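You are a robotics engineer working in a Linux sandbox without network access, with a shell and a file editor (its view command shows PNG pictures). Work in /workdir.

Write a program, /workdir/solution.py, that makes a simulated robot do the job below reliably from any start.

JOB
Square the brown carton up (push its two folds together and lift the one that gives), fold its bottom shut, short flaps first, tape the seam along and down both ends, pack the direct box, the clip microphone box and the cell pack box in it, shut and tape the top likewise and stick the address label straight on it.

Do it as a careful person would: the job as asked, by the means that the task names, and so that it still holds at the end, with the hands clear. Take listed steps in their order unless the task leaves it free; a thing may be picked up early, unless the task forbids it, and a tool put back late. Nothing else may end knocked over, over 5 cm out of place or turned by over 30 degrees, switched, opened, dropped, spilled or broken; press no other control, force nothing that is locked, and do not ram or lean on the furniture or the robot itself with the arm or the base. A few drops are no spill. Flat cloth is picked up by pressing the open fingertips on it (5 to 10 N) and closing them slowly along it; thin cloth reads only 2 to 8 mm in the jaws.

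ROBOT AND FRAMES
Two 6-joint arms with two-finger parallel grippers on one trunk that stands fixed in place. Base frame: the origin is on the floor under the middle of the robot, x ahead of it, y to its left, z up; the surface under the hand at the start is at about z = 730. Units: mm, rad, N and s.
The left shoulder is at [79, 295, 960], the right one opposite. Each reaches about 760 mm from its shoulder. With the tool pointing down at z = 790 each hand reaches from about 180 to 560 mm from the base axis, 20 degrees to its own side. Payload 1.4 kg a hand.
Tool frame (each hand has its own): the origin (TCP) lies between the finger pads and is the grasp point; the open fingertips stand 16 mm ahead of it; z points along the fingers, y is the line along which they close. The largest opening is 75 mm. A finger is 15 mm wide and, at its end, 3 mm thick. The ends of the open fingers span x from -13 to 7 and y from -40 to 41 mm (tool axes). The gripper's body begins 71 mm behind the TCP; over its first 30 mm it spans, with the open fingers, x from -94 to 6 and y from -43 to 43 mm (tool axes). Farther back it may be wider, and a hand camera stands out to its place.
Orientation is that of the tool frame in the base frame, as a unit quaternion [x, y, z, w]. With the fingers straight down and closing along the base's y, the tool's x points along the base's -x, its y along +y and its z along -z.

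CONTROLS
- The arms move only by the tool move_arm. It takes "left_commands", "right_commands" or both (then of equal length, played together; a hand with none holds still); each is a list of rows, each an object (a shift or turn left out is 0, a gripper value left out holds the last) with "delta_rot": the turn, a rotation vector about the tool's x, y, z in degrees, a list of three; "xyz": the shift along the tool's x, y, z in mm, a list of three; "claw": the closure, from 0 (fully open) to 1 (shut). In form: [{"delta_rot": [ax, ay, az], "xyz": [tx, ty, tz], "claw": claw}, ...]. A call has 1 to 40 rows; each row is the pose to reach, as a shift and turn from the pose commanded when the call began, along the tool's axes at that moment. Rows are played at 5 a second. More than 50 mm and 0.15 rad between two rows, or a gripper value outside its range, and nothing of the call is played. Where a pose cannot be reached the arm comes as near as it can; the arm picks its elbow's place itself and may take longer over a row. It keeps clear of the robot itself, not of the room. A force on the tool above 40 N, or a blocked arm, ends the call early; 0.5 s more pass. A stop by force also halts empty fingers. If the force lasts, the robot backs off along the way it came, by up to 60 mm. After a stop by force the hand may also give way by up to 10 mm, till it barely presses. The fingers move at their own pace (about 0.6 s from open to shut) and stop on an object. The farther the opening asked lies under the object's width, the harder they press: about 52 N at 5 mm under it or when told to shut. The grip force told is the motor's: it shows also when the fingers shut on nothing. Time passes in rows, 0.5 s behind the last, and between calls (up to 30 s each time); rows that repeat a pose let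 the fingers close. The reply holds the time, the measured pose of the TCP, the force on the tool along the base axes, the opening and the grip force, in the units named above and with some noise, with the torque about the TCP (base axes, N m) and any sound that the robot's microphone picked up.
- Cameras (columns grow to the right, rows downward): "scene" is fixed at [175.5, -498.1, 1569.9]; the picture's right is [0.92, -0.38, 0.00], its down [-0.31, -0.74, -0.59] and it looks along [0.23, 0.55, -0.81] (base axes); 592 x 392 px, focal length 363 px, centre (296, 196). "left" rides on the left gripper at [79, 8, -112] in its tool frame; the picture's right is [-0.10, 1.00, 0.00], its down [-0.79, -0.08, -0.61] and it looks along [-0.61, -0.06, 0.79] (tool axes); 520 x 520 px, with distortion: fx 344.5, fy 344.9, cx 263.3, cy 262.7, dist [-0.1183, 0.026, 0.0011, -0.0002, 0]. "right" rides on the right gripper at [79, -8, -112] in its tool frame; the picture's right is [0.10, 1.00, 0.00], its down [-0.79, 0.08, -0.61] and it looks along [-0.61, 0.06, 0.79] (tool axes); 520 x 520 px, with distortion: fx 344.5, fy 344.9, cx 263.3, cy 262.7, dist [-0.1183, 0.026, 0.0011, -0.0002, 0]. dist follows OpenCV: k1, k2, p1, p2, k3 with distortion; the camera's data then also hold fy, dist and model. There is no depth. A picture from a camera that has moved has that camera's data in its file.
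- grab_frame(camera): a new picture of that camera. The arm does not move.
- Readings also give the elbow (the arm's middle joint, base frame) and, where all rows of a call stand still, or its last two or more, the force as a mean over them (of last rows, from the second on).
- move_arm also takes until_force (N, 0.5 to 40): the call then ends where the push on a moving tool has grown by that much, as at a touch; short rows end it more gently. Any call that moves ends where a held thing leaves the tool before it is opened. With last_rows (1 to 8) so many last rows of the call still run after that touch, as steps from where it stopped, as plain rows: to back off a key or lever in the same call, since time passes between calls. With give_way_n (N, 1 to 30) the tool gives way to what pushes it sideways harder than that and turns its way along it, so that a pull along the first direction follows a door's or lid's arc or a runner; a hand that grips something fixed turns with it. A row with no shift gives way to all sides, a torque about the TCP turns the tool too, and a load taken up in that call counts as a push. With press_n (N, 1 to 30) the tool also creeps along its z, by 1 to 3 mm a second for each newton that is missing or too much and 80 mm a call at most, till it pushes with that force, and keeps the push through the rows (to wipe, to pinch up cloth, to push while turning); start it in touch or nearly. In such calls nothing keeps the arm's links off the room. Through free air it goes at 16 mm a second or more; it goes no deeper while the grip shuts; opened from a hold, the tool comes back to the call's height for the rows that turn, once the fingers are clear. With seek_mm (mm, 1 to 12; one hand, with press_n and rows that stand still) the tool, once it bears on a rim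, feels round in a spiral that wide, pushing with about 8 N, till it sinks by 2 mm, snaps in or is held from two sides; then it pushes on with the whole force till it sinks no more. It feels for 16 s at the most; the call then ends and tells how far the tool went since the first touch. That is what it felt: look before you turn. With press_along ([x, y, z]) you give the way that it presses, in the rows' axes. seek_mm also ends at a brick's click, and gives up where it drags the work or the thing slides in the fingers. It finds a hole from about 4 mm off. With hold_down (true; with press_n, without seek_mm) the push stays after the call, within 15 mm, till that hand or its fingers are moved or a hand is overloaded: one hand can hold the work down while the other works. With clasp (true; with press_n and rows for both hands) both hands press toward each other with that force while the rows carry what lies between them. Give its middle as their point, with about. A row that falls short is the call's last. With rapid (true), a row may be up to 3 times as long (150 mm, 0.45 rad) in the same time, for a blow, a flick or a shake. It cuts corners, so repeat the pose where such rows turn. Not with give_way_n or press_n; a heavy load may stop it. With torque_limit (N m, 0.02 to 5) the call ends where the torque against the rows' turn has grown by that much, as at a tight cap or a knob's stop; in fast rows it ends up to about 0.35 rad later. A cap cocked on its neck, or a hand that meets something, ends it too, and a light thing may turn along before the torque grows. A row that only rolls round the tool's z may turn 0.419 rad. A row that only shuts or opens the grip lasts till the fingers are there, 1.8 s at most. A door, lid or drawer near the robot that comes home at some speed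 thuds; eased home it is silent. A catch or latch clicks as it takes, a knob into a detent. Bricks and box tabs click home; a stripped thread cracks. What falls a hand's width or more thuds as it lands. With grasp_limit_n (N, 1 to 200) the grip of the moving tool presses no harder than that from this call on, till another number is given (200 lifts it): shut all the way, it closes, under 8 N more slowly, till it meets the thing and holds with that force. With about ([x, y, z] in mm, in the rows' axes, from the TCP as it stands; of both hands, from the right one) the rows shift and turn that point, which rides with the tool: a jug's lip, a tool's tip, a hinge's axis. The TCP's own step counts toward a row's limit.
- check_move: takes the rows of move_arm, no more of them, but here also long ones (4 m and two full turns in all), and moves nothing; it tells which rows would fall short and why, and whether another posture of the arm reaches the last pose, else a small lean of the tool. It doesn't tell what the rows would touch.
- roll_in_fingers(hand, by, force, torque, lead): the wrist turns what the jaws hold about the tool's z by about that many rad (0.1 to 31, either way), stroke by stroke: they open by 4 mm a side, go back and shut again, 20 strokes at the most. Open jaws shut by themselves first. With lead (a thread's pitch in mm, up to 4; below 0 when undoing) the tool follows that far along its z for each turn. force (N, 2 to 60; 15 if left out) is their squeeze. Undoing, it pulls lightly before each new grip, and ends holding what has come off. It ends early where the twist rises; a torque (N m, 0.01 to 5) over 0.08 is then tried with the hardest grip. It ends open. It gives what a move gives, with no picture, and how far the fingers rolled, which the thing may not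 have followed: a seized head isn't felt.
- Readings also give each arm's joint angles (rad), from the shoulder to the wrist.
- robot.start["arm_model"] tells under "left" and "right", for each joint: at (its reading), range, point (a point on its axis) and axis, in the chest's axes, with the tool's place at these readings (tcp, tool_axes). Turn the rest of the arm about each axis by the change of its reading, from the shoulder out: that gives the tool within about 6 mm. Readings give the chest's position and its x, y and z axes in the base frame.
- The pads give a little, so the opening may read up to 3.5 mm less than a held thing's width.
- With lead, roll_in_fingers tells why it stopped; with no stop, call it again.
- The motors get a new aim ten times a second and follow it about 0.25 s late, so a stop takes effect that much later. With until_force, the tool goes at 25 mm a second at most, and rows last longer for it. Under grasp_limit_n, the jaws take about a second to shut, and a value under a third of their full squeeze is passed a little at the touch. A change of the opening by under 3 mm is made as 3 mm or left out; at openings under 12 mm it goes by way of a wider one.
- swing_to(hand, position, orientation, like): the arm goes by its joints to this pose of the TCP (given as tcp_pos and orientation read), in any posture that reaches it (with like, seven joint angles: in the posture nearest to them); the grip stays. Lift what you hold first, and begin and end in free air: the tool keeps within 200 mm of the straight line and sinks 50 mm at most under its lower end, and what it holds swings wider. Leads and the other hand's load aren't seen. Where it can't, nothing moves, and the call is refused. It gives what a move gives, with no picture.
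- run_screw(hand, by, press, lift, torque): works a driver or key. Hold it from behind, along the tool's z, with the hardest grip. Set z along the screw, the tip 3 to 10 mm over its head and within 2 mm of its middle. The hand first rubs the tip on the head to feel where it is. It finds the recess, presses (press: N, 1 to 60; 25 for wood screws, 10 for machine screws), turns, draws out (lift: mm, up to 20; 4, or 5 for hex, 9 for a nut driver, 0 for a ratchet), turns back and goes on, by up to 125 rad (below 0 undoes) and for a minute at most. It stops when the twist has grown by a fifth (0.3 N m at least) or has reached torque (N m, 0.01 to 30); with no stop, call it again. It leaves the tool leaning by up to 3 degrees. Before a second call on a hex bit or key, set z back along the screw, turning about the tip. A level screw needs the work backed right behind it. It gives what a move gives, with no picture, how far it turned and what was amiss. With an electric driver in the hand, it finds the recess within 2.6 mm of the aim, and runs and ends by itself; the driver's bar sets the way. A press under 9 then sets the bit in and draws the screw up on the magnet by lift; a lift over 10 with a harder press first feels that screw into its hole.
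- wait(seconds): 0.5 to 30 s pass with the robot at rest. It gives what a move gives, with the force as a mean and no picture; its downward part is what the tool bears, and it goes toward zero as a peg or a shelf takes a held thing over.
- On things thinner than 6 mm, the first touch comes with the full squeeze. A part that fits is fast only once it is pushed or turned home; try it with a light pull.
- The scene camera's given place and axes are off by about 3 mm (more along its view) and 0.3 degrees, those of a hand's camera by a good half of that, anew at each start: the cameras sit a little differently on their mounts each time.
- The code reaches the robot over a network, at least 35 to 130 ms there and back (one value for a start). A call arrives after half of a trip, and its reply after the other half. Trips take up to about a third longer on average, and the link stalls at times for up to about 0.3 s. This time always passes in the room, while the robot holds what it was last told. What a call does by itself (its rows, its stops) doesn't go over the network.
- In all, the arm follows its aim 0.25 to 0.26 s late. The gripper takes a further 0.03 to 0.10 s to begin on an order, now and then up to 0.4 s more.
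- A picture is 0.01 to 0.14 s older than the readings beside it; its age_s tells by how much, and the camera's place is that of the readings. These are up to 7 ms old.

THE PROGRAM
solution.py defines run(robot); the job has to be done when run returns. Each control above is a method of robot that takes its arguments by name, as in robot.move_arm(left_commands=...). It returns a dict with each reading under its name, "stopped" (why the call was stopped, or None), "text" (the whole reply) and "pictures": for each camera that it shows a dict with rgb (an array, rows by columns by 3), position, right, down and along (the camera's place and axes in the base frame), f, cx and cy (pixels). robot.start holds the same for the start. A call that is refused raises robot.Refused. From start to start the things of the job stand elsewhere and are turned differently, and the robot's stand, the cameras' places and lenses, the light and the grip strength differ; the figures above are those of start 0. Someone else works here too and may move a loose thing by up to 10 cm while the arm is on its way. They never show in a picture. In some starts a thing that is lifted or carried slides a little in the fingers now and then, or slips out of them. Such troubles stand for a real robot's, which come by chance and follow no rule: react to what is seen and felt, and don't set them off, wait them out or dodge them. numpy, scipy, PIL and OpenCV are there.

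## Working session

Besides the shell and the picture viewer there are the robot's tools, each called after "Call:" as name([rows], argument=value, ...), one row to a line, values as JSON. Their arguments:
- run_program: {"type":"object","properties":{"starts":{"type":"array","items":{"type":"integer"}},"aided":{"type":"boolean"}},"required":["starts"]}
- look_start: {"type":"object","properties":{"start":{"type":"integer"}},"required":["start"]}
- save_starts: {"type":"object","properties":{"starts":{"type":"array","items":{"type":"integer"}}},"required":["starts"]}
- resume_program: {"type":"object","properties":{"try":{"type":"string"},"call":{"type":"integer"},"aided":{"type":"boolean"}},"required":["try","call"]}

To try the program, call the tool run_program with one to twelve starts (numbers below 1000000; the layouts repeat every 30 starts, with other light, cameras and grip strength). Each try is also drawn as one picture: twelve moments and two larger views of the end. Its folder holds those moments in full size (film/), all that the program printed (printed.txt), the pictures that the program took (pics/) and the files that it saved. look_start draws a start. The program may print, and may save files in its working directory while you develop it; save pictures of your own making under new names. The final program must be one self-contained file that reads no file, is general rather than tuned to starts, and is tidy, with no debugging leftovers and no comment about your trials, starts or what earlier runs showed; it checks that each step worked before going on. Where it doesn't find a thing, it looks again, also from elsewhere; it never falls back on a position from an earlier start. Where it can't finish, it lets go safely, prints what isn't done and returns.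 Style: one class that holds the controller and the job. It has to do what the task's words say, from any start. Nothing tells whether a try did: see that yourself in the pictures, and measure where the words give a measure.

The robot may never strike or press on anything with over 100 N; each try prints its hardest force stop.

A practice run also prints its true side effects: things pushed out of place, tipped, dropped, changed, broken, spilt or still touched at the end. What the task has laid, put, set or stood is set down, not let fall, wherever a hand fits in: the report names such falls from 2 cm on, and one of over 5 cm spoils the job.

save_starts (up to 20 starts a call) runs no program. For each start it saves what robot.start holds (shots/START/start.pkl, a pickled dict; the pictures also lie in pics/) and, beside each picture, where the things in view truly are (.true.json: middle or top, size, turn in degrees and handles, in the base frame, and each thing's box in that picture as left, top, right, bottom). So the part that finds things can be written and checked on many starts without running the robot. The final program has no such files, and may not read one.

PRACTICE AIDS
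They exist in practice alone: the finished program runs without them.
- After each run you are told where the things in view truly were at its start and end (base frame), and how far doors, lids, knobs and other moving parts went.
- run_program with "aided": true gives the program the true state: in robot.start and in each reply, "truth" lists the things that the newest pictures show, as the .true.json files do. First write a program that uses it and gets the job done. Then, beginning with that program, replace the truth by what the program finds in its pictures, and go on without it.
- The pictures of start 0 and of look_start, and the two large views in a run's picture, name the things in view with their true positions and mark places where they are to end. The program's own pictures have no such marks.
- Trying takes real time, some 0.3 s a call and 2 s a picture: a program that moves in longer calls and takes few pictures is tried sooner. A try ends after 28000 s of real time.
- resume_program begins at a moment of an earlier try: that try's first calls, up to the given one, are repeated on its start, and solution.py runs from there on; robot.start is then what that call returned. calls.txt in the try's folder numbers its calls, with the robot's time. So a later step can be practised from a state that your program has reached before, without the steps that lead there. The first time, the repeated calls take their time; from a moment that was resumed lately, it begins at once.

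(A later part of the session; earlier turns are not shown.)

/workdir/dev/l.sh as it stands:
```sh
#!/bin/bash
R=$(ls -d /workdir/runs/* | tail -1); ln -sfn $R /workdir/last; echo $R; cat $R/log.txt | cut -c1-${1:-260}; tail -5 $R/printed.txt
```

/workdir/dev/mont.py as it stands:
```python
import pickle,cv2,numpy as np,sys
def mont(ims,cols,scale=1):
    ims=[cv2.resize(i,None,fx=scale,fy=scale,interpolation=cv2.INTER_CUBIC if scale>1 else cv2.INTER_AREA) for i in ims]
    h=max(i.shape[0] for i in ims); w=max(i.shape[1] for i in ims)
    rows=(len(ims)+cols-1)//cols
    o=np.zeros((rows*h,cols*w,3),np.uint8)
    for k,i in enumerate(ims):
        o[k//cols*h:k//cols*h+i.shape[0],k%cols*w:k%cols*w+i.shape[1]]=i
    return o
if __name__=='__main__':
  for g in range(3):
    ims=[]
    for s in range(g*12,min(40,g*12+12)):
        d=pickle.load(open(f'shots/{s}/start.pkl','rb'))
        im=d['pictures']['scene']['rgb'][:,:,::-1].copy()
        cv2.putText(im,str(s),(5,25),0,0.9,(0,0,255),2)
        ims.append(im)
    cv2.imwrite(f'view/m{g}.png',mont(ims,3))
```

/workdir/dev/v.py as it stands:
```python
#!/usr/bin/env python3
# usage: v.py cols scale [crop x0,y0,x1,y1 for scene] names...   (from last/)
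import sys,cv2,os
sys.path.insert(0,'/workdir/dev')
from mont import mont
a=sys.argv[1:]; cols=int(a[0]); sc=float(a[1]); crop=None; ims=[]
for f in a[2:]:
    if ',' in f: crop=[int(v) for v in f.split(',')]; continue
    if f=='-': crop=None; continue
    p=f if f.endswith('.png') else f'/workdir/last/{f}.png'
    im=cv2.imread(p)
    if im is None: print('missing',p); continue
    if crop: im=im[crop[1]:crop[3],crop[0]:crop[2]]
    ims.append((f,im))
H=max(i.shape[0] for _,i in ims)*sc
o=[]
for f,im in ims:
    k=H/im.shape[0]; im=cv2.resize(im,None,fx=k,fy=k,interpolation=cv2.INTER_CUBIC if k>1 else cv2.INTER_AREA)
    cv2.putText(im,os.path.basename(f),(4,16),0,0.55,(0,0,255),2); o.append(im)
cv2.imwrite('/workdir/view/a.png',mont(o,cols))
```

Call:
resume_program(try="runs/008_start16", call=17, aided=true)

```text
start 16: the program ran to its end; ended at 72 s after 27 calls; force stops 0; side effects: post left is still touched; post left top is still touched; post gun is still touched; picture: runs/010_start16/film.png
truly, at the start (base frame, mm): brown carton middle [438.0, -86.0, 732.0], turned -90.0 degrees; direct box middle [439.0, 210.0, 748.0], turned 133.0 degrees; brown carton inside top [393.0, -86.0, 803.0], turned -90.0 degrees; clip microphone box middle [405.0, 83.0, 746.0], turned -1.0 degrees; cell pack box middle [526.0, 56.0, 745.0], turned -176.0 degrees; address label middle [621.0, 104.0, 805.0], turned -90.0 degrees; brown carton front bottom flap middle [352.0, -86.0, 732.0], turned to 0.0 degrees (shut 90.0, open 0.0); brown carton left bottom flap middle [356.0, -56.0, 738.0], turned to 0.0 degrees (shut 90.0, open 0.0); brown carton back bottom flap middle [352.0, -226.0, 741.0], turned to 0.0 degrees (shut 90.0, open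 0.0); brown carton left wall middle [438.0, -56.0, 738.0], turned to 2.0 degrees (shut 90.0, open 0.0); brown carton back wall middle [438.0, -226.0, 741.0], turned to 178.0 degrees (shut 90.0, open 0.0); brown carton left top flap middle [520.0, -56.0, 738.0], turned to 0.0 degrees (shut 90.0, open 0.0); brown carton front top flap middle [524.0, -86.0, 732.0], turned to 0.0 degrees (shut 90.0, open 0.0); brown carton back top flap middle [524.0, -226.0, 741.0], turned to 0.0 degrees (shut 90.0, open 0.0); blue tape gun middle [462.0, -472.0, 759.0], turned 10.0 degrees; label feeder middle [659.0, 104.0, 767.0], turned -90.0 degrees
truly, at the end (base frame, mm): direct box middle [439.0, 210.0, 748.0], turned 133.0 degrees; brown carton inside top [393.0, -87.0, 803.0], turned -90.0 degrees; clip microphone box middle [405.0, 83.0, 746.0], turned -1.0 degrees; cell pack box middle [526.0, 56.0, 745.0], turned -176.0 degrees; address label middle [621.0, 104.0, 805.0], turned -90.0 degrees; brown carton left wall middle [438.0, -57.0, 738.0], turned to 2.0 degrees (shut 90.0, open 0.0); brown carton front top flap middle [524.0, -87.0, 732.0], turned to 0.0 degrees (shut 90.0, open 0.0); brown carton left top flap middle [521.0, -57.0, 738.0], turned to 0.3 degrees (shut 90.0, open 0.0); brown carton front bottom flap middle [352.0, -87.0, 732.0], turned to 0.0 degrees (shut 90.0, open 0.0); blue tape gun middle [349.0, -247.0, 869.0], turned -1.0 degrees; brown carton left bottom flap middle [356.0, -57.0, 738.0], turned to 0.0 degrees (shut 90.0, open 0.0); brown carton back wall middle [438.0, -227.0, 741.0], turned to 178.0 degrees (shut 90.0, open 0.0); brown carton back top flap middle [524.0, -227.0, 740.0], turned to 0.0 degrees (shut 90.0, open 0.0); brown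 carton back bottom flap middle [352.0, -227.0, 741.0], turned to 0.0 degrees (shut 90.0, open 0.0); brown carton right bottom flap middle [356.0, -257.0, 734.0], turned to -0.0 degrees (shut 90.0, open 0.0); label feeder middle [659.0, 104.0, 767.0], turned -90.0 degrees
truly, parts that move: brown carton front bottom flap turns from 90 (shut) to 0 (open) degrees: 0 at the start, 0 to 0 on the way, 0 at the end; brown carton left bottom flap turns from 90 (shut) to 0 (open) degrees: 0 at the start, 0 to 0 on the way, 0 at the end; brown carton back bottom flap turns from 90 (shut) to 0 (open) degrees: 0 at the start, 0 to 0 on the way, 0 at the end; brown carton left wall turns from 90 (shut) to 0 (open) degrees: 2 at the start, 2 to 2 on the way, 2 at the end; brown carton back wall turns from 90 (shut) to 0 (open) degrees: 178 at the start, 178 to 178 on the way, 178 at the end; brown carton left top flap turns from 90 (shut) to 0 (open) degrees: 0 at the start, 0 to 0.3 on the way, 0.3 at the end; brown carton front top flap turns from 90 (shut) to 0 (open) degrees: 0 at the start, 0 to 0.1 on the way, 0 at the end; brown carton back top flap turns from 90 (shut) to 0 (open) degrees: 0 at the start, 0 to 0 on the way, 0 at the end
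```

```bash
cd /workdir; dev/l.sh | grep -v Bbf; dev/v.py 3 1.5 120,180,420,420 c0_l c1_l c2_l d0_l d1_l d2_l
```

```text
/workdir/runs/010_start16
press n=3 t=26.8 | l p=[444 -97 742] e=[ 17 -23  27] er=6.9 F=[ 0  3 31] w=74.9 | r p=[ 427 -249 1003] e=[ -2  -1 -10] er=4.2 F=[-1  0 -4] w=21.8
a0 n=4 t=28.3 | r p=[ 347 -248  971] e=[ -3  -0 -11] er=4.7 F=[ 1 -2 -4] w=21.8
   
    roller [ 476. -250.  800.] alpha 44 Z [-0.01 -1.   -0.  ]
b0 n=7 t=36.3 | r p=[ 337 -246  919] e=[16  0 20] er=14.3 F=[-0 -2 10] w=21.8
   
    roller [ 460. -248.  743.] alpha 46 Z [ 0.01 -1.    0.01]
c0 n=8 t=39.4 | r p=[ 299 -247  917] e=[18 -2 13] er=13.2 F=[2 0 7] w=21.8
    roller [ 423. -251.  743.] alpha 46 Z [ 0.02 -1.    0.02]
d0 n=10 t=42.5 | r p=[ 306 -248  965] e=[-5 -0 -9] er=4.1 F=[-1  0 -5] w=21.8
    roller [ 434. -249.  793.] alpha 44 Z [-0.01 -1.   -0.01]
a1 n=12 t=44.9 | r p=[ 486 -247 1018] e=[-3 -2 -7] er=2.8 F=[-2  1 -4] w=21.8
   
    roller [ 477. -246.  804.] alpha 83 Z [-0.01 -1.   -0.01]
b1 n=15 t=51.9 | r p=[ 485 -248  966] e=[ 1  3 13] er=3.2 F=[-1 -0  7] w=21.8
   
    roller [ 473. -251.  752.] alpha 84 Z [ 0. -1.  0.]
c1 n=16 t=55.1 | r p=[ 449 -248  967] e=[ 4  4 12] er=3.9 F=[ 3 -1  5] w=21.8
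    roller [ 441. -247.  753.] alpha 83 Z [-0.   -1.   -0.01]
d1 n=18 t=57.9 | r p=[ 446 -246 1008] e=[ -3  -1 -11] er=3.3 F=[ 2 -1 -5] w=21.8
    roller [ 436. -247.  794.] alpha 84 Z [-0.   -1.   -0.01]
a2 n=20 t=61.1 | r p=[ 284 -247  899] e=[-8  3 -8] er=4.9 F=[-1  0 -4] w=21.8
   
    roller [ 470. -249.  793.] alpha 21 Z [-0.   -1.   -0.01]
b2 n=23 t=68.1 | r p=[ 278 -246  854] e=[13 -5  1] er=9.5 F=[1 0 4] w=21.8
   
    roller [ 461. -247.  744.] alpha 22 Z [ 0.01 -1.    0.  ]
EXTRA {'right hand out of reach, approached as far as the arm can': "row 4 (row 4: the arm would meet the robot's body; short by 3.0 mm and 0.0 rad)"}
c2 n=24 t=69.5 | r p=[ 265 -245  854] e=[37 -3 -6] er=7.4 F=[1 0 3] w=21.8
    roller [ 449. -245.  745.] alpha 22 Z [ 0.02 -1.    0.01]
d2 n=26 t=71.7 | r p=[ 269 -246  884] e=[ 19   3 -14] er=6.1 F=[-0 -1 -4] w=21.8
    roller [ 448. -255.  767.] alpha 24 Z [-0.03 -1.    0.02]
```

View /workdir/view/a.png

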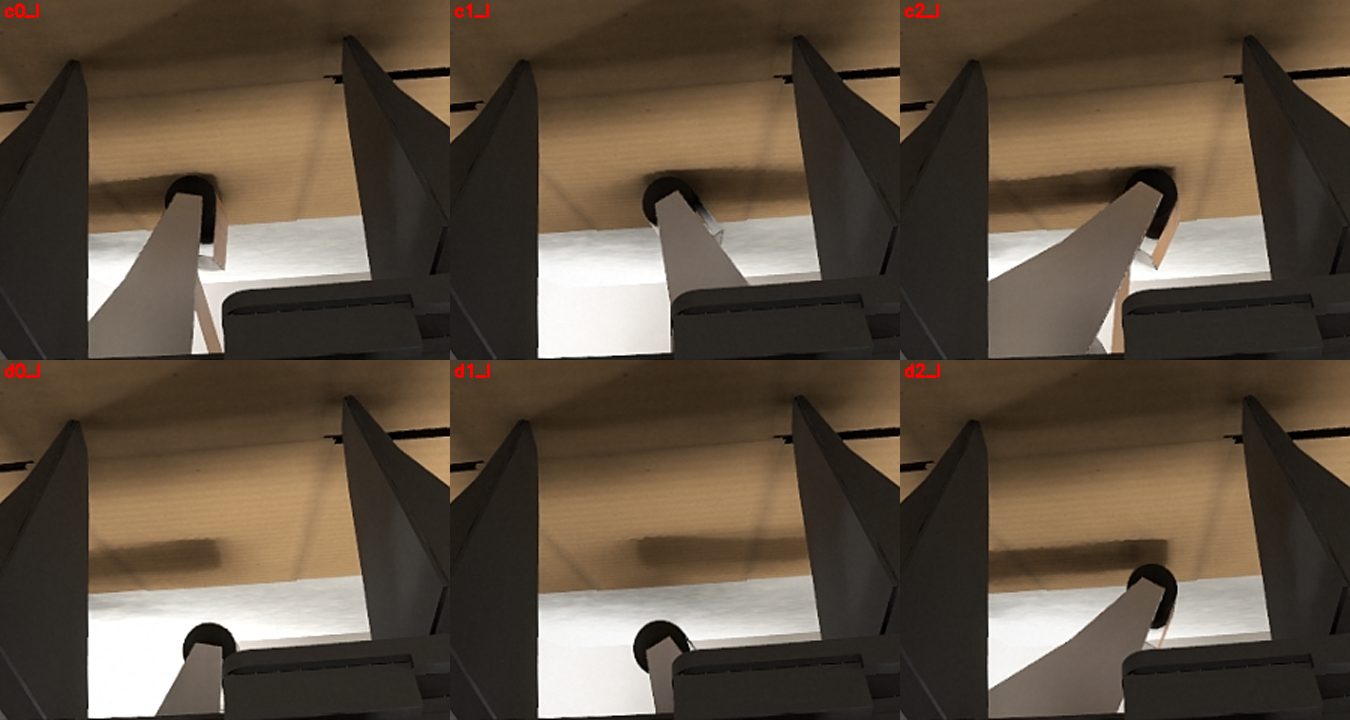

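```bash
cd /workdir && ls -la . dev runs && cat dev/base.py
```

```text
.:
total 48
drwxr-xr-x  8 agent agent  4096 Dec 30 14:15 .
drwxr-xr-x 22 root  root   4096 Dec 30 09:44 ..
drwxr-xr-x  2 agent agent  4096 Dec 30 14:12 dev
lrwxrwxrwx  1 agent agent    25 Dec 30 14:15 last -> /workdir/runs/010_start16
drwxr-xr-x  2 agent agent  4096 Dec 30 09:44 pics
drwxr-xr-x 12 agent agent  4096 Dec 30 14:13 runs
drwxr-xr-x 42 agent agent  4096 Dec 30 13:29 shots
-rw-r--r--  1 agent agent 11437 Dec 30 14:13 solution.py
drwxr-xr-x  3 agent agent  4096 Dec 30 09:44 start0
drwxr-xr-x  2 agent agent  4096 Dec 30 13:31 view

dev:
total 91104
drwxr-xr-x 2 agent agent     4096 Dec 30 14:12 .
drwxr-xr-x 8 agent agent     4096 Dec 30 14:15 ..
-rw-r--r-- 1 agent agent    10354 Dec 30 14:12 base.py
-rw-r--r-- 1 agent agent 92527006 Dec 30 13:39 cal.pkl
-rw-r--r-- 1 agent agent    13661 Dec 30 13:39 cal.txt
-rw-r--r-- 1 agent agent     1342 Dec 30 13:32 camerr.py
-rw-r--r-- 1 agent agent     1019 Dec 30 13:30 e1.py
-rw-r--r-- 1 agent agent      813 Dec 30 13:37 e2.py
-rw-r--r-- 1 agent agent     1208 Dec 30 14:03 e3.py
-rw-r--r-- 1 agent agent      678 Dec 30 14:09 e4.py
-rw-r--r-- 1 agent agent     1083 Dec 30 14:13 e5.py
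-rw-r--r-- 1 agent agent     5478 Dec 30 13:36 fitcal.py
-rw-r--r-- 1 agent agent     1493 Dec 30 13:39 fitmodel.py
-rw-r--r-- 1 agent agent     2553 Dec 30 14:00 fitmodel2.py
-rw-r--r-- 1 agent agent     1175 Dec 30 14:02 fitmodel3.py
-rw-r--r-- 1 agent agent   541029 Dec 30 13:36 gmask.pkl
-rw-r--r-- 1 agent agent      744 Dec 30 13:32 kin0.py
-rwxr-xr-x 1 agent agent      144 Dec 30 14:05 l.sh
-rw-r--r-- 1 agent agent    95521 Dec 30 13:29 layouts.pkl
-rwxr-xr-x 1 agent agent      365 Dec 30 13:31 m.py
-rw-r--r-- 1 agent agent      782 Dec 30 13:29 mont.py
-rw-r--r-- 1 agent agent     1133 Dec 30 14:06 ortho.py
-rw-r--r-- 1 agent agent      504 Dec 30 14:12 stiff.py
-rw-r--r-- 1 agent agent      657 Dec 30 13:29 summ.py
-rw-r--r-- 1 agent agent      855 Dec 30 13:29 summ2.py
-rwxr-xr-x 1 agent agent      856 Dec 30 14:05 v.py

runs:
total 48
drwxr-xr-x 12 agent agent 4096 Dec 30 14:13 .
drwxr-xr-x  8 agent agent 4096 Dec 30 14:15 ..
drwxr-xr-x  3 agent agent 4096 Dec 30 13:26 002_start1
drwxr-xr-x  4 agent agent 4096 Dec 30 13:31 004_start16
drwxr-xr-x  4 agent agent 4096 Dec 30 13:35 005_start16
drwxr-xr-x  4 agent agent 4096 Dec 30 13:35 005_start46
drwxr-xr-x  4 agent agent 4096 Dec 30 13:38 006_start25
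drwxr-xr-x  4 agent agent 4096 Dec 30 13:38 006_start28
drwxr-xr-x  4 agent agent 4096 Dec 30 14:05 007_start16
drwxr-xr-x  4 agent agent 4096 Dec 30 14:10 008_start16
drwxr-xr-x  4 agent agent 4096 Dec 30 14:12 009_start16
drwxr-xr-x  4 agent agent 4096 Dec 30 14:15 010_start16
import numpy as np, cv2, pickle, os, time, json
from scipy.spatial.transform import Rotation as Rot
np.set_printoptions(suppress=True,linewidth=200,precision=2)
def rv(v): return Rot.from_rotvec(np.asarray(v,float)).as_matrix()
def rx(d):
    c,s=np.cos(np.radians(d)),np.sin(np.radians(d)); return np.array([[1,0,0],[0,c,-s],[0,s,c]])
def ry(d):
    c,s=np.cos(np.radians(d)),np.sin(np.radians(d)); return np.array([[c,0,s],[0,1,0],[-s,0,c]])
def rz(d):
    c,s=np.cos(np.radians(d)),np.sin(np.radians(d)); return np.array([[c,-s,0],[s,c,0],[0,0,1]])
DOWN=np.diag([-1.,1,-1])
def A(*a): return np.array(a,float)
def unit(v): return v/np.linalg.norm(v)
SIDE={'left':1,'right':-1}
LO=A(-2.583,-1.536,0.035,-1.536,0.035,-2.059); HI=A(3.019,2.059,3.054,1.536,3.107,2.059)
def frames(h,q):
    """joint points, axes, tcp, R"""
    sg=-SIDE[h]; d=np.degrees(q)
    P=[A(60,300*SIDE[h],960)]; R=rz(sg*d[0]); X=[A(0,0,sg)]
    P.append(P[-1]+R@A(20,0,0)); X+= [R[:,1]]*3; R=R@ry(d[1])
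    P.append(P[-1]+R@A(0,0,264)); R=R@ry(d[2]-90)
    P.append(P[-1]+R@A(245,0,60)); R=R@ry(d[3]-90)
    P.append(P[-1]+R@A(0,0,-74)); X.append(-sg*R[:,0]); R=R@rx(-sg*(d[4]-90))
    P.append(P[-1]); X.append(-sg*R[:,2]); R=R@rz(-sg*d[5])
    return np.array(P),np.array(X),P[-1]+R@A(-44,0,-166.3),R@DOWN
def fk(h,q): return frames(h,q)[2:]
def ik(h,p,R,flip=False):
    sg=-SIDE[h]; W=p-R@A(44,0,166.3)-A(60,300*SIDE[h],960)
    a=np.arctan2(W[1],W[0]); M=rz(-np.degrees(a))@R@DOWN
    z=M[:,2]; b=np.arcsin(np.clip(-z[1],-1,1)); pitch=np.arctan2(z[0],z[2])
    N=rx(-np.degrees(b))@ry(-np.degrees(pitch))@M; c=np.arctan2(N[1,0],N[0,0])
    r=np.hypot(W[0],W[1])-20+74*np.sin(pitch); zz=W[2]+74*np.cos(pitch)
    L2=np.hypot(245,60); D=np.hypot(r,zz); ce=(D*D-264**2-L2**2)/(2*264*L2)
    if abs(ce)>1: return None
    e=np.arccos(ce); q2=np.arctan2(r,zz)-np.arctan2(L2*np.sin(e),264+L2*ce); q3=e+np.arctan2(60,245)
    q4=(pitch+np.pi-q2-q3+np.pi)%(2*np.pi)-np.pi
    return A(sg*a,q2,q3,q4,np.pi/2-sg*b,-sg*c)
def margin(h,p,R):
    q=ik(h,p,R)
    if q is None: return -1
    m=np.minimum(q-LO,HI-q); m[2]=min(m[2],q[2]-0.40)
    return m.min()
def tool(z,x=None,y=None):
    z=unit(np.asarray(z,float))
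    if x is not None:
        x=unit(np.asarray(x,float)-z*np.dot(x,z)); y=np.cross(z,x)
    else:
        y=unit(np.asarray(y,float)-z*np.dot(y,z)); x=np.cross(y,z)
    return np.array([x,y,z]).T
def proj(c,P,R=None,p=None):
    if R is None: R=np.array([c['right'],c['down'],c['along']]).T
    if p is None: p=c['position']
    Q=(np.asarray(P)-p)@R; x=Q[...,0]/Q[...,2]; y=Q[...,1]/Q[...,2]
    if 'dist' in c:
        k1,k2,p1,p2,k3=c['dist']; r=x*x+y*y; g=1+k1*r+k2*r*r
        x,y=x*g+2*p1*x*y+p2*(r+2*x*x),y*g+p1*(r+2*y*y)+2*p2*x*y
    return np.stack([c['f']*x+c['cx'],c.get('fy',c['f'])*y+c['cy']],-1)
import sys
if os.path.exists('.link'): sys.stdout=open('log.txt','w',buffering=1)
CAL={'left':(np.radians(A(-.55,1.28,-.5,3.4,-1.57,-.2)),np.radians(A(.04,-.7,0)),A(12.5,1.6,-3)),
     'right':(np.radians(A(.59,1.25,-.35,4.4,1.03,-.2)),np.radians(A(-.35,-.45,0)),A(18,-1.3,-.8))}
def tfk(h,q):
    dq,w,t=CAL[h]; p,R=fk(h,q+dq); B=A(60,300*SIDE[h],920); Rb=rv(w); return B+Rb@(p-B)+t,Rb@R
def tik(h,p,R):
    dq,w,t=CAL[h]; B=A(60,300*SIDE[h],920); Rb=rv(w); q=ik(h,Rb.T@(p-t-B)+B,Rb.T@R)
    return None if q is None else q-dq
def tmargin(h,p,R):
    q=tik(h,p,R)
    if q is None: return -1
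    m=np.minimum(q-LO,HI-q); m[2]=min(m[2],q[2]-0.30)
    return m.min()
def tcam(h,c,last):
    p0=A(*last[h+'_tcp_pos']); R0=Rot.from_quat(last[h+'_orientation']).as_matrix()
    Rc=np.array([c['right'],c['down'],c['along']]).T
    R0=Rc@camR(h).T if False else R0
    p,R=tfk(h,ik(h,p0,R0)); return R@R0.T@Rc,p+R@R0.T@(c['position']-p0)
def lerp(a,b,t): return a[0]+(b[0]-a[0])*t,a[1]@rv(Rot.from_matrix(a[1].T@b[1]).as_rotvec()*t)
def gap(a,b,step,astep): return max(np.linalg.norm(a[0]-b[0])/step,Rot.from_matrix(a[1].T@b[1]).magnitude()/astep)
class Dev:
    def __init__(s,robot):
        s.r=robot; s.last=robot.start; s.cmd={}; s.n=0; s.truth={}
        for h in SIDE: s.cmd[h]=s.pose(h)
    def rpose(s,h): return np.array(s.last[h+'_tcp_pos'],float),Rot.from_quat(s.last[h+'_orientation']).as_matrix()
    def pose(s,h): return tfk(h,ik(h,*s.rpose(h)))
    def q(s,h): return np.delete(s.last[h+'_joint angles'],2)
    def F(s,h): return A(*s.last.get(h+'_mean force',s.last[h+'_contact_force']))
    def rows(s,h,poses,claw=None):
        p0,R0=fk(h,tik(h,*s.cmd[h])); out=[]
        for k,P in enumerate(poses):
            p,R=fk(h,tik(h,*P))
            d={'xyz':(R0.T@(p-p0)).tolist(),'delta_rot':np.degrees(Rot.from_matrix(R0.T@R).as_rotvec()).tolist()}
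            if claw is not None: d['claw']=float(claw if np.isscalar(claw) else claw[k])
            out.append(d)
        return out
    def go(s,left=None,right=None,**kw):
        return s.path(None if left is None else [left],None if right is None else [right],**kw)
    def path(s,left=None,right=None,step=30,astep=0.11,claw={},hold=0,**kw):
        T={h:[s.cmd[h]]+list(t) for h,t in(('left',left),('right',right)) if t is not None}
        P={h:[] for h in T}
        for i in range(len(next(iter(T.values())))-1):
            n=max(1,int(np.ceil(max(gap(t[i],t[i+1],step,astep) for t in T.values())-1e-6)))
            for h,t in T.items(): P[h]+=[lerp(t[i],t[i+1],k/n) for k in range(1,n+1)]
        return s.play({h:L+[L[-1]]*hold for h,L in P.items()},claw,**kw)
    def rel(s,h,v,**kw): return s.go(**{h:(s.cmd[h][0]+v,s.cmd[h][1])},**kw)
    def jgo(s,left=None,right=None,claw={},hold=0,**kw):
        T={h:t for h,t in(('left',left),('right',right)) if t is not None}
        for h,t in T.items():
            if tmargin(h,*t)<0: raise Exception(f'unreachable {h} {t[0]} {tik(h,*t)}')
        Q={h:(tik(h,*s.cmd[h]),tik(h,*t)) for h,t in T.items()}
        n=1
        while True:
            P={h:[tfk(h,a+(b-a)*k/n) for k in range(n+1)] for h,(a,b) in Q.items()}
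            if all(gap(a,b,40,.13)<1 for L in P.values() for a,b in zip(L,L[1:])): break
            n+=1
        return s.play({h:L[1:]+[L[-1]]*hold for h,L in P.items()},claw,**kw)
    def play(s,P,claw={},**kw):
        n=len(next(iter(P.values())))
        for h in P:
            for p,R in P[h]:
                if tmargin(h,p,R)<0.0: raise Exception(f'unreachable {h} {p} {tik(h,p,R)}')
        for i in range(0,n,40):
            a={h+'_commands':s.rows(h,P[h][i:i+40],claw.get(h) if np.isscalar(claw.get(h,0)) else claw[h][i:i+40]) for h in P}
            s.last=s.r.move_arm(**a,**kw); s.n+=1
            for h in P: s.cmd[h]=P[h][i:i+40][-1]
            if not s.last['stopped']: pickle.dump([(h,tik(h,*s.cmd[h]),ik(h,*s.rpose(h)),s.last[h+'_contact_force'],s.last[h+'_wrist_torque']) for h in P],open('stiff.pkl','ab'))
            ex={k:v for k,v in s.last.items() if k not in KNOWN and 'joints allow' not in k and 'mean force' not in k}
            if ex and not s.last['stopped']: print('EXTRA',ex)
            if s.last['stopped']:
                print('STOP',s.last['stopped'][:90])
                for h in P: s.cmd[h]=s.pose(h)
                break
        return s.last
    def grip(s,h,c,n=1,**kw): return s.play({h:[s.cmd[h]]*n},{h:c},**kw)
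    def wait(s,t): s.last=s.r.wait(seconds=t); s.n+=1
    def pic(s,c,name=None):
        r=s.r.grab_frame(camera=c); p=r['pictures'][c]; s.n+=1
        if name:
            pickle.dump((r,s.last),open(name+'.pkl','wb')); cv2.imwrite(name+'.png',p['rgb'][:,:,::-1])
        if 'truth' in r: s.truth.update({t['name']:t for t in r['truth']}); s.fresh={t['name'] for t in r['truth']}
        return r
    def state(s):
        o='   '
        for n in sorted(s.fresh):
            t=s.truth[n]
            if 'now' in t: o+=' '+''.join(w[0] if w not in('front','back') else w[0].upper() for w in n.split()[2:])+f"={t['now']:.0f}"
        for n in('brown carton','brown carton inside','blue tape gun'):
            if n in s.fresh:
                t=s.truth[n]; o+=f" {n.split()[-1]} {t.get('centre',t.get('top'))} {t['yaw']:.0f} {t.get('tilt','')}"
        print(o)
    def snap(s,name,cams=('scene',),hands=('left','right')):
        s.show(name,hands); fr=set()
        for c in cams: s.pic(c,name+'_'+c[0]); fr|=s.fresh
        s.fresh=fr; s.state()
    def show(s,tag='',hands=('left','right')):
        o=f"{tag} n={s.n} t={s.last['t']:.1f}"
        for h in hands:
            p,R=s.pose(h); c,Rc=s.cmd[h]
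            o+=f" | {h[0]} p={p.round(0)} e={(p-c).round(0)} er={np.degrees(Rot.from_matrix(R@Rc.T).magnitude()):.1f} F={s.F(h).round(0)} w={s.last[h+'_width']}"
        print(o.replace('. ',' ').replace('.]',']'))
KNOWN={'stops so far','stopped','text','t','truth','pictures','chest position','chest axes'}|{h+k for h in SIDE for k in('_tcp_pos','_orientation','_contact_force','_wrist_torque','_width','_gripper_force','_joint angles','_elbow')}
CAMP={'left':A(79,8,-112),'right':A(79,-8,-112)}
def camR(h):
    s=SIDE[h]; al=unit(A(-0.61,-0.061*s,0.79)); ri=unit(A(-0.0995*s,0.995,0)); ri=unit(ri-al*(ri@al)); return np.array([ri,np.cross(al,ri),al]).T
def look(h,target,dist,R,px=(0,-0.42)):
    d=R@camR(h)@unit(A(px[0],px[1],1))
    return np.asarray(target,float)-d*dist-R@CAMP[h],R
def radial(h,p): return np.degrees(np.arctan2(p[1]-300*SIDE[h],p[0]-60))

def tip(p,R,off=(0,0,16)): return np.asarray(p,float)-R@np.asarray(off,float),R
HOME={h:(A(250,400*SIDE[h],1000),rz(28*SIDE[h])@DOWN) for h in SIDE}
ROLLER=A(141.5,-50.5,0)
def gunR(psi,alpha):
    """upright gun pulled along azimuth psi with the handle raised by alpha"""
    s=A(np.cos(np.radians(psi)),np.sin(np.radians(psi)),0); a=np.radians(alpha); z=A(0,0,1)
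    X=-(s*np.cos(a)+z*np.sin(a)); Y=z*np.cos(a)-s*np.sin(a); return np.array([X,Y,np.cross(X,Y)]).T
def held(roller,Rg,G): return roller+Rg@(G[0]-ROLLER),Rg@G[1]

KJ=A(80,80,80,10,10,10)
def torq(h,q,pt,F,M=None):
    P,X,_,_=frames(h,q); t=np.array([X[j]@np.cross((pt-P[j])/1000,F) for j in range(6)])
    return t if M is None else t+X@M
def push(h,pose,*loads):
    """command that makes the tool rest at pose while it exerts forces F at points pt"""
    q=tik(h,*pose)
    if q is None: raise Exception(f'unreachable {h} {pose[0]}')
    off=fk(h,q)[0]-pose[0]
    return tfk(h,q+sum(torq(h,q,pt+off,F) for pt,F in loads)/KJ)
def gunpose(pose,G):
    Rg=pose[1]@G[1].T; return pose[0]-Rg@(G[0]-ROLLER),Rg
```

```bash
cd /workdir && cat dev/e3.py dev/e4.py dev/e5.py dev/l.sh dev/v.py
```

```text
def run(robot):
    d=Dev(robot)
    # look at the left gripper from the right camera
    d.jgo(left=(A(400,60,900),DOWN),right=(A(330,-250,930),rz(60)@ry(-20)@DOWN))
    d.jgo(right=look('right',A(420,60,960),300,rz(90)@ry(-65)@DOWN,(0,-.3)),hold=2); d.pic('right','v0')
    d.jgo(left=(A(400,60,900),rz(-90)@DOWN),hold=2); d.pic('right','v1')
    d.grip('left',1); d.wait(.5); d.pic('right','v2')
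    RL=rx(-30)@DOWN; RR=rx(35)@DOWN
    d.jgo(right=tip(A(438,-345,850),RR),claw={'right':1})
    d.jgo(left=tip(A(438,30,850),RL))
    d.go(left=tip(A(438,30,750),RL),right=tip(A(438,-345,750),RR))
    for h in SIDE:
        d.rel(h,A(0,0,-30),step=3,until_force=4); d.show('touch',[h]); print('tip',d.pose(h)[0]+d.pose(h)[1]@A(0,0,16))
        d.rel(h,A(0,0,1.5))
    zl=(d.cmd['left'][0]+RL@A(0,0,16))[2]; zr=(d.cmd['right'][0]+RR@A(0,0,16))[2]
    d.go(left=tip(A(438,13,zl),RL),right=tip(A(438,-324,zr),RR),step=4,hold=2); d.snap('s0')
    for a in(5,10,20,35,50,70,90,105):
        r=136-min(a,20)*.3
        d.go(right=tip(A(438,-186-r*np.cos(np.radians(a)),zr+r*np.sin(np.radians(a))),RR),step=6,hold=2); d.snap(f's{a}')
    d.rel('right',A(0,-80,0),step=8); d.snap('s200'); d.wait(5); d.snap('s201')
def run(robot):
    d=Dev(robot); eps=30
    G=(A(-70,-17,-2),ry(-eps)@DOWN); Rg=rz(10); O=A(462,-472,759); P=(O+Rg@G[0],Rg@G[1])
    d.jgo(right=(P[0]+A(0,0,120),P[1]),left=look('left',A(500,-250,780),330,rz(-70)@ry(-45)@DOWN),claw={'right':.25})
    d.go(right=(P[0]+A(0,0,30),P[1])); d.go(right=P,step=8,hold=2); d.snap('g0',('right',))
    d.grip('right',1,2); d.snap('g1',('right','scene'))
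    d.rel('right',A(0,0,30),step=6,hold=2); d.snap('g2',('right','scene'))
    d.rel('right',A(0,0,70),step=15,hold=2); d.snap('g3',('scene',))
    d.jgo(right=held(A(540,-250,830),gunR(180,50),G),hold=2); d.snap('g4',('right','scene','left'))
    d.wait(3); d.snap('g5',('left',))
def run(robot):
    d=Dev(robot); eps=30
    G=(A(-70,-17,-2),ry(-eps)@DOWN)
    def gun(r,al,F=A(0,0,0),psi=180):
        Rg=gunR(psi,al); return push('right',held(r,Rg,G),(r+Rg@(A(10,0,0)-ROLLER),A(0,0,4.5)),(r,F))
    def rep(n,c=('left',)):
        d.snap(n,c,['right']); r,Rg=gunpose(d.pose('right'),G); print('    roller',r.round(0),'alpha %.0f'%np.degrees(np.arcsin(-Rg[2,0])),'Z',Rg[:,2])
    Rg=gunR(180,50); d.cmd['right']=held(A(540,-250,830),Rg,G)
    RL=rz(-90)@ry(-28)@DOWN
    d.jgo(left=tip(A(450,-110,790),RL))
    P=tip(A(450,-110,740),RL); d.go(left=P,step=8); d.go(left=push('left',P,(A(450,-110,740),A(0,0,-8))),step=4,hold=2); d.show('press')
    for k,(al,F) in enumerate(((45,12),(85,8),(20,8))):
        y=-250
        d.go(right=gun(A(470,y,790),al),hold=2); rep(f'a{k}',())
        d.go(right=gun(A(470,y,755),al),step=8); d.go(right=gun(A(470,y,755),al,A(0,0,-F)),step=4,hold=2); d.wait(2); rep(f'b{k}',())
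        d.go(right=gun(A(430,y,755),al,A(0,0,-F)),step=4,hold=2); rep(f'c{k}')
        d.go(right=gun(A(430,y,785),al),step=8,hold=2); rep(f'd{k}')
#!/bin/bash
R=$(ls -d /workdir/runs/* | tail -1); ln -sfn $R /workdir/last; echo $R; cat $R/log.txt | cut -c1-${1:-260}; tail -5 $R/printed.txt
#!/usr/bin/env python3
# usage: v.py cols scale [crop x0,y0,x1,y1 for scene] names...   (from last/)
import sys,cv2,os
sys.path.insert(0,'/workdir/dev')
from mont import mont
a=sys.argv[1:]; cols=int(a[0]); sc=float(a[1]); crop=None; ims=[]
for f in a[2:]:
    if ',' in f: crop=[int(v) for v in f.split(',')]; continue
    if f=='-': crop=None; continue
    p=f if f.endswith('.png') else f'/workdir/last/{f}.png'
    im=cv2.imread(p)
    if im is None: print('missing',p); continue
    if crop: im=im[crop[1]:crop[3],crop[0]:crop[2]]
    ims.append((f,im))
H=max(i.shape[0] for _,i in ims)*sc
o=[]
for f,im in ims:
    k=H/im.shape[0]; im=cv2.resize(im,None,fx=k,fy=k,interpolation=cv2.INTER_CUBIC if k>1 else cv2.INTER_AREA)
    cv2.putText(im,os.path.basename(f),(4,16),0,0.55,(0,0,255),2); o.append(im)
cv2.imwrite('/workdir/view/a.png',mont(o,cols))
```

```bash
cd /workdir && ls runs/010_start16 runs/008_start16 runs/005_start16 | head -150; cat shots/16/pics/000_scene.true.json | head -c 5000
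```

```text
runs/005_start16:
calls.txt
film
film.png
g2.pkl
g2.png
g4.pkl
g4.png
g5.pkl
g5.png
left0.pkl
left0.png
left1.pkl
left1.png
left10.pkl
left10.png
left11.pkl
left11.png
left12.pkl
left12.png
left13.pkl
left13.png
left2.pkl
left2.png
left3.pkl
left3.png
left4.pkl
left4.png
left5.pkl
left5.png
left6.pkl
left6.png
left7.pkl
left7.png
left8.pkl
left8.png
left9.pkl
left9.png
pics
printed.txt
right0.pkl
right0.png
right1.pkl
right1.png
right10.pkl
right10.png
right11.pkl
right11.png
right12.pkl
right12.png
right13.pkl
right13.png
right2.pkl
right2.png
right3.pkl
right3.png
right4.pkl
right4.png
right5.pkl
right5.png
right6.pkl
right6.png
right7.pkl
right7.png
right8.pkl
right8.png
right9.pkl
right9.png
scene.pkl
scene.png
solution.py

runs/008_start16:
calls.txt
film
film.png
g0_r.pkl
g0_r.png
g1_r.pkl
g1_r.png
g1_s.pkl
g1_s.png
g2_r.pkl
g2_r.png
g2_s.pkl
g2_s.png
g3_s.pkl
g3_s.png
g4_l.pkl
g4_l.png
g4_r.pkl
g4_r.png
g4_s.pkl
g4_s.png
g5_l.pkl
g5_l.png
log.txt
pics
printed.txt
solution.py

runs/010_start16:
c0_l.pkl
c0_l.png
c1_l.pkl
c1_l.png
c2_l.pkl
c2_l.png
calls.txt
d0_l.pkl
d0_l.png
d1_l.pkl
d1_l.png
d2_l.pkl
d2_l.png
film
film.png
log.txt
pics
printed.txt
solution.py
stiff.pkl
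{"time_s": 0.0, "things": [{"name": "brown carton", "centre": [438.0, -86.0, 732.0], "size": [200.0, 101.0, 4.0], "yaw": -90.0, "tilt": 0, "foot_top_z": [730.0, 733.0]}, {"name": "direct box", "centre": [439.0, 210.0, 748.0], "size": [100.0, 50.0, 36.0], "yaw": 133.0, "tilt": 0, "foot_top_z": [730.0, 766.0], "box": [201, 282, 227, 327]}, {"name": "brown carton inside", "top": [393.0, -86.0, 803.0], "size": [188.0, 128.0], "yaw": -90.0}, {"name": "clip microphone box", "centre": [405.0, 83.0, 746.0], "size": [110.0, 44.0, 32.0], "yaw": -1.0, "tilt": 0, "foot_top_z": [730.0, 762.0], "box": [270, 277, 285, 302]}, {"name": "cell pack box", "centre": [526.0, 56.0, 745.0], "size": [62.0, 52.0, 30.0], "yaw": -176.0, "tilt": 0, "foot_top_z": [730.0, 760.0]}, {"name": "address label", "centre": [621.0, 104.0, 805.0], "size": [56.0, 90.0, 0.0], "yaw": -90.0, "tilt": 0, "foot_top_z": [804.0, 806.0], "box": [179, 199, 216, 236]}, {"name": "brown carton front bottom flap", "centre": [352.0, -86.0, 732.0], "handles": [[324.0, -54.0, 732.0]], "moves": "turns", "axis": [0.0, 1.0, 0.0], "pivot": [387.0, -86.0, 732.0], "now": 0.0, "shut_open": [90.0, 0.0], "box": [291, 232, 363, 288]}, {"name": "brown carton left bottom flap", "centre": [356.0, -56.0, 738.0], "handles": [[328.0, -78.0, 739.0]], "moves": "turns", "axis": [0.0, -1.0, 0.03], "pivot": [391.0, -56.0, 738.0], "now": 0.0, "shut_open": [90.0, 0.0], "box": [292, 232, 346, 286]}, {"name": "brown carton back bottom flap", "centre": [352.0, -226.0, 741.0], "handles": [[324.0, -258.0, 741.0]], "moves": "turns", "axis": [0.0, -1.0, 0.0], "pivot": [387.0, -226.0, 741.0], "now": 0.0, "shut_open": [90.0, 0.0], "box": [330, 186, 400, 250]}, {"name": "brown carton left wall", "centre": [438.0, -56.0, 738.0], "moves": "turns", "axis": [-1.0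, 0.0, 0.0], "pivot": [438.0, -126.0, 739.0], "now": 2.0, "shut_open": [90.0, 0.0], "box": [268, 207, 327, 263]}, {"name": "brown carton back wall", "centre": [438.0, -226.0, 741.0], "moves": "turns", "axis": [-1.0, 0.0, 0.0], "pivot": [438.0, -326.0, 739.0], "now": 178.0, "shut_open": [90.0, 0.0], "box": [301, 175, 382, 232]}, {"name": "brown carton left top flap", "centre": [520.0, -56.0, 738.0], "handles": [[548.0, -56.0, 738.0]], "moves": "turns", "axis": [0.0, 1.0, -0.03], "pivot": [485.0, -56.0, 738.0], "now": 0.0, "shut_open": [90.0, 0.0], "box": [260, 190, 302, 237]}, {"name": "brown carton front top flap", "centre": [524.0, -86.0, 732.0], "handles": [[552.0, -86.0, 732.0]], "moves": "turns", "axis": [0.0, -1.0, 0.0], "pivot": [489.0, -86.0, 732.0], "now": 0.0, "shut_open": [90.0, 0.0], "box": [259, 189, 302, 211]}, {"name": "brown carton back top flap", "centre": [524.0, -226.0, 741.0], "handles": [[552.0, -226.0, 741.0]], "moves": "turns", "axis": [0.0, 1.0, 0.0], "pivot": [489.0, -226.0, 741.0], "now": 0.0, "shut_open": [90.0, 0.0], "box": [285, 180, 313, 205]}, {"name": "blue tape gun", "centre": [462.0, -472.0, 759.0], "size": [307.0, 125.0, 58.0], "yaw": 10.0, "tilt": 0, "foot_top_z": [730.0, 788.0], "handles": [[373.0, -505.0, 759.0]], "box": [361, 87, 431, 140]}, {"name": "label feeder", "centre": [659.0, 104.0, 767.0], "size": [120.0, 118.0, 75.0], "yaw": -90.0, "tilt": 0, "foot_top_z": [730.0, 805.0], "box": [157, 179, 219, 246]}]}
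```

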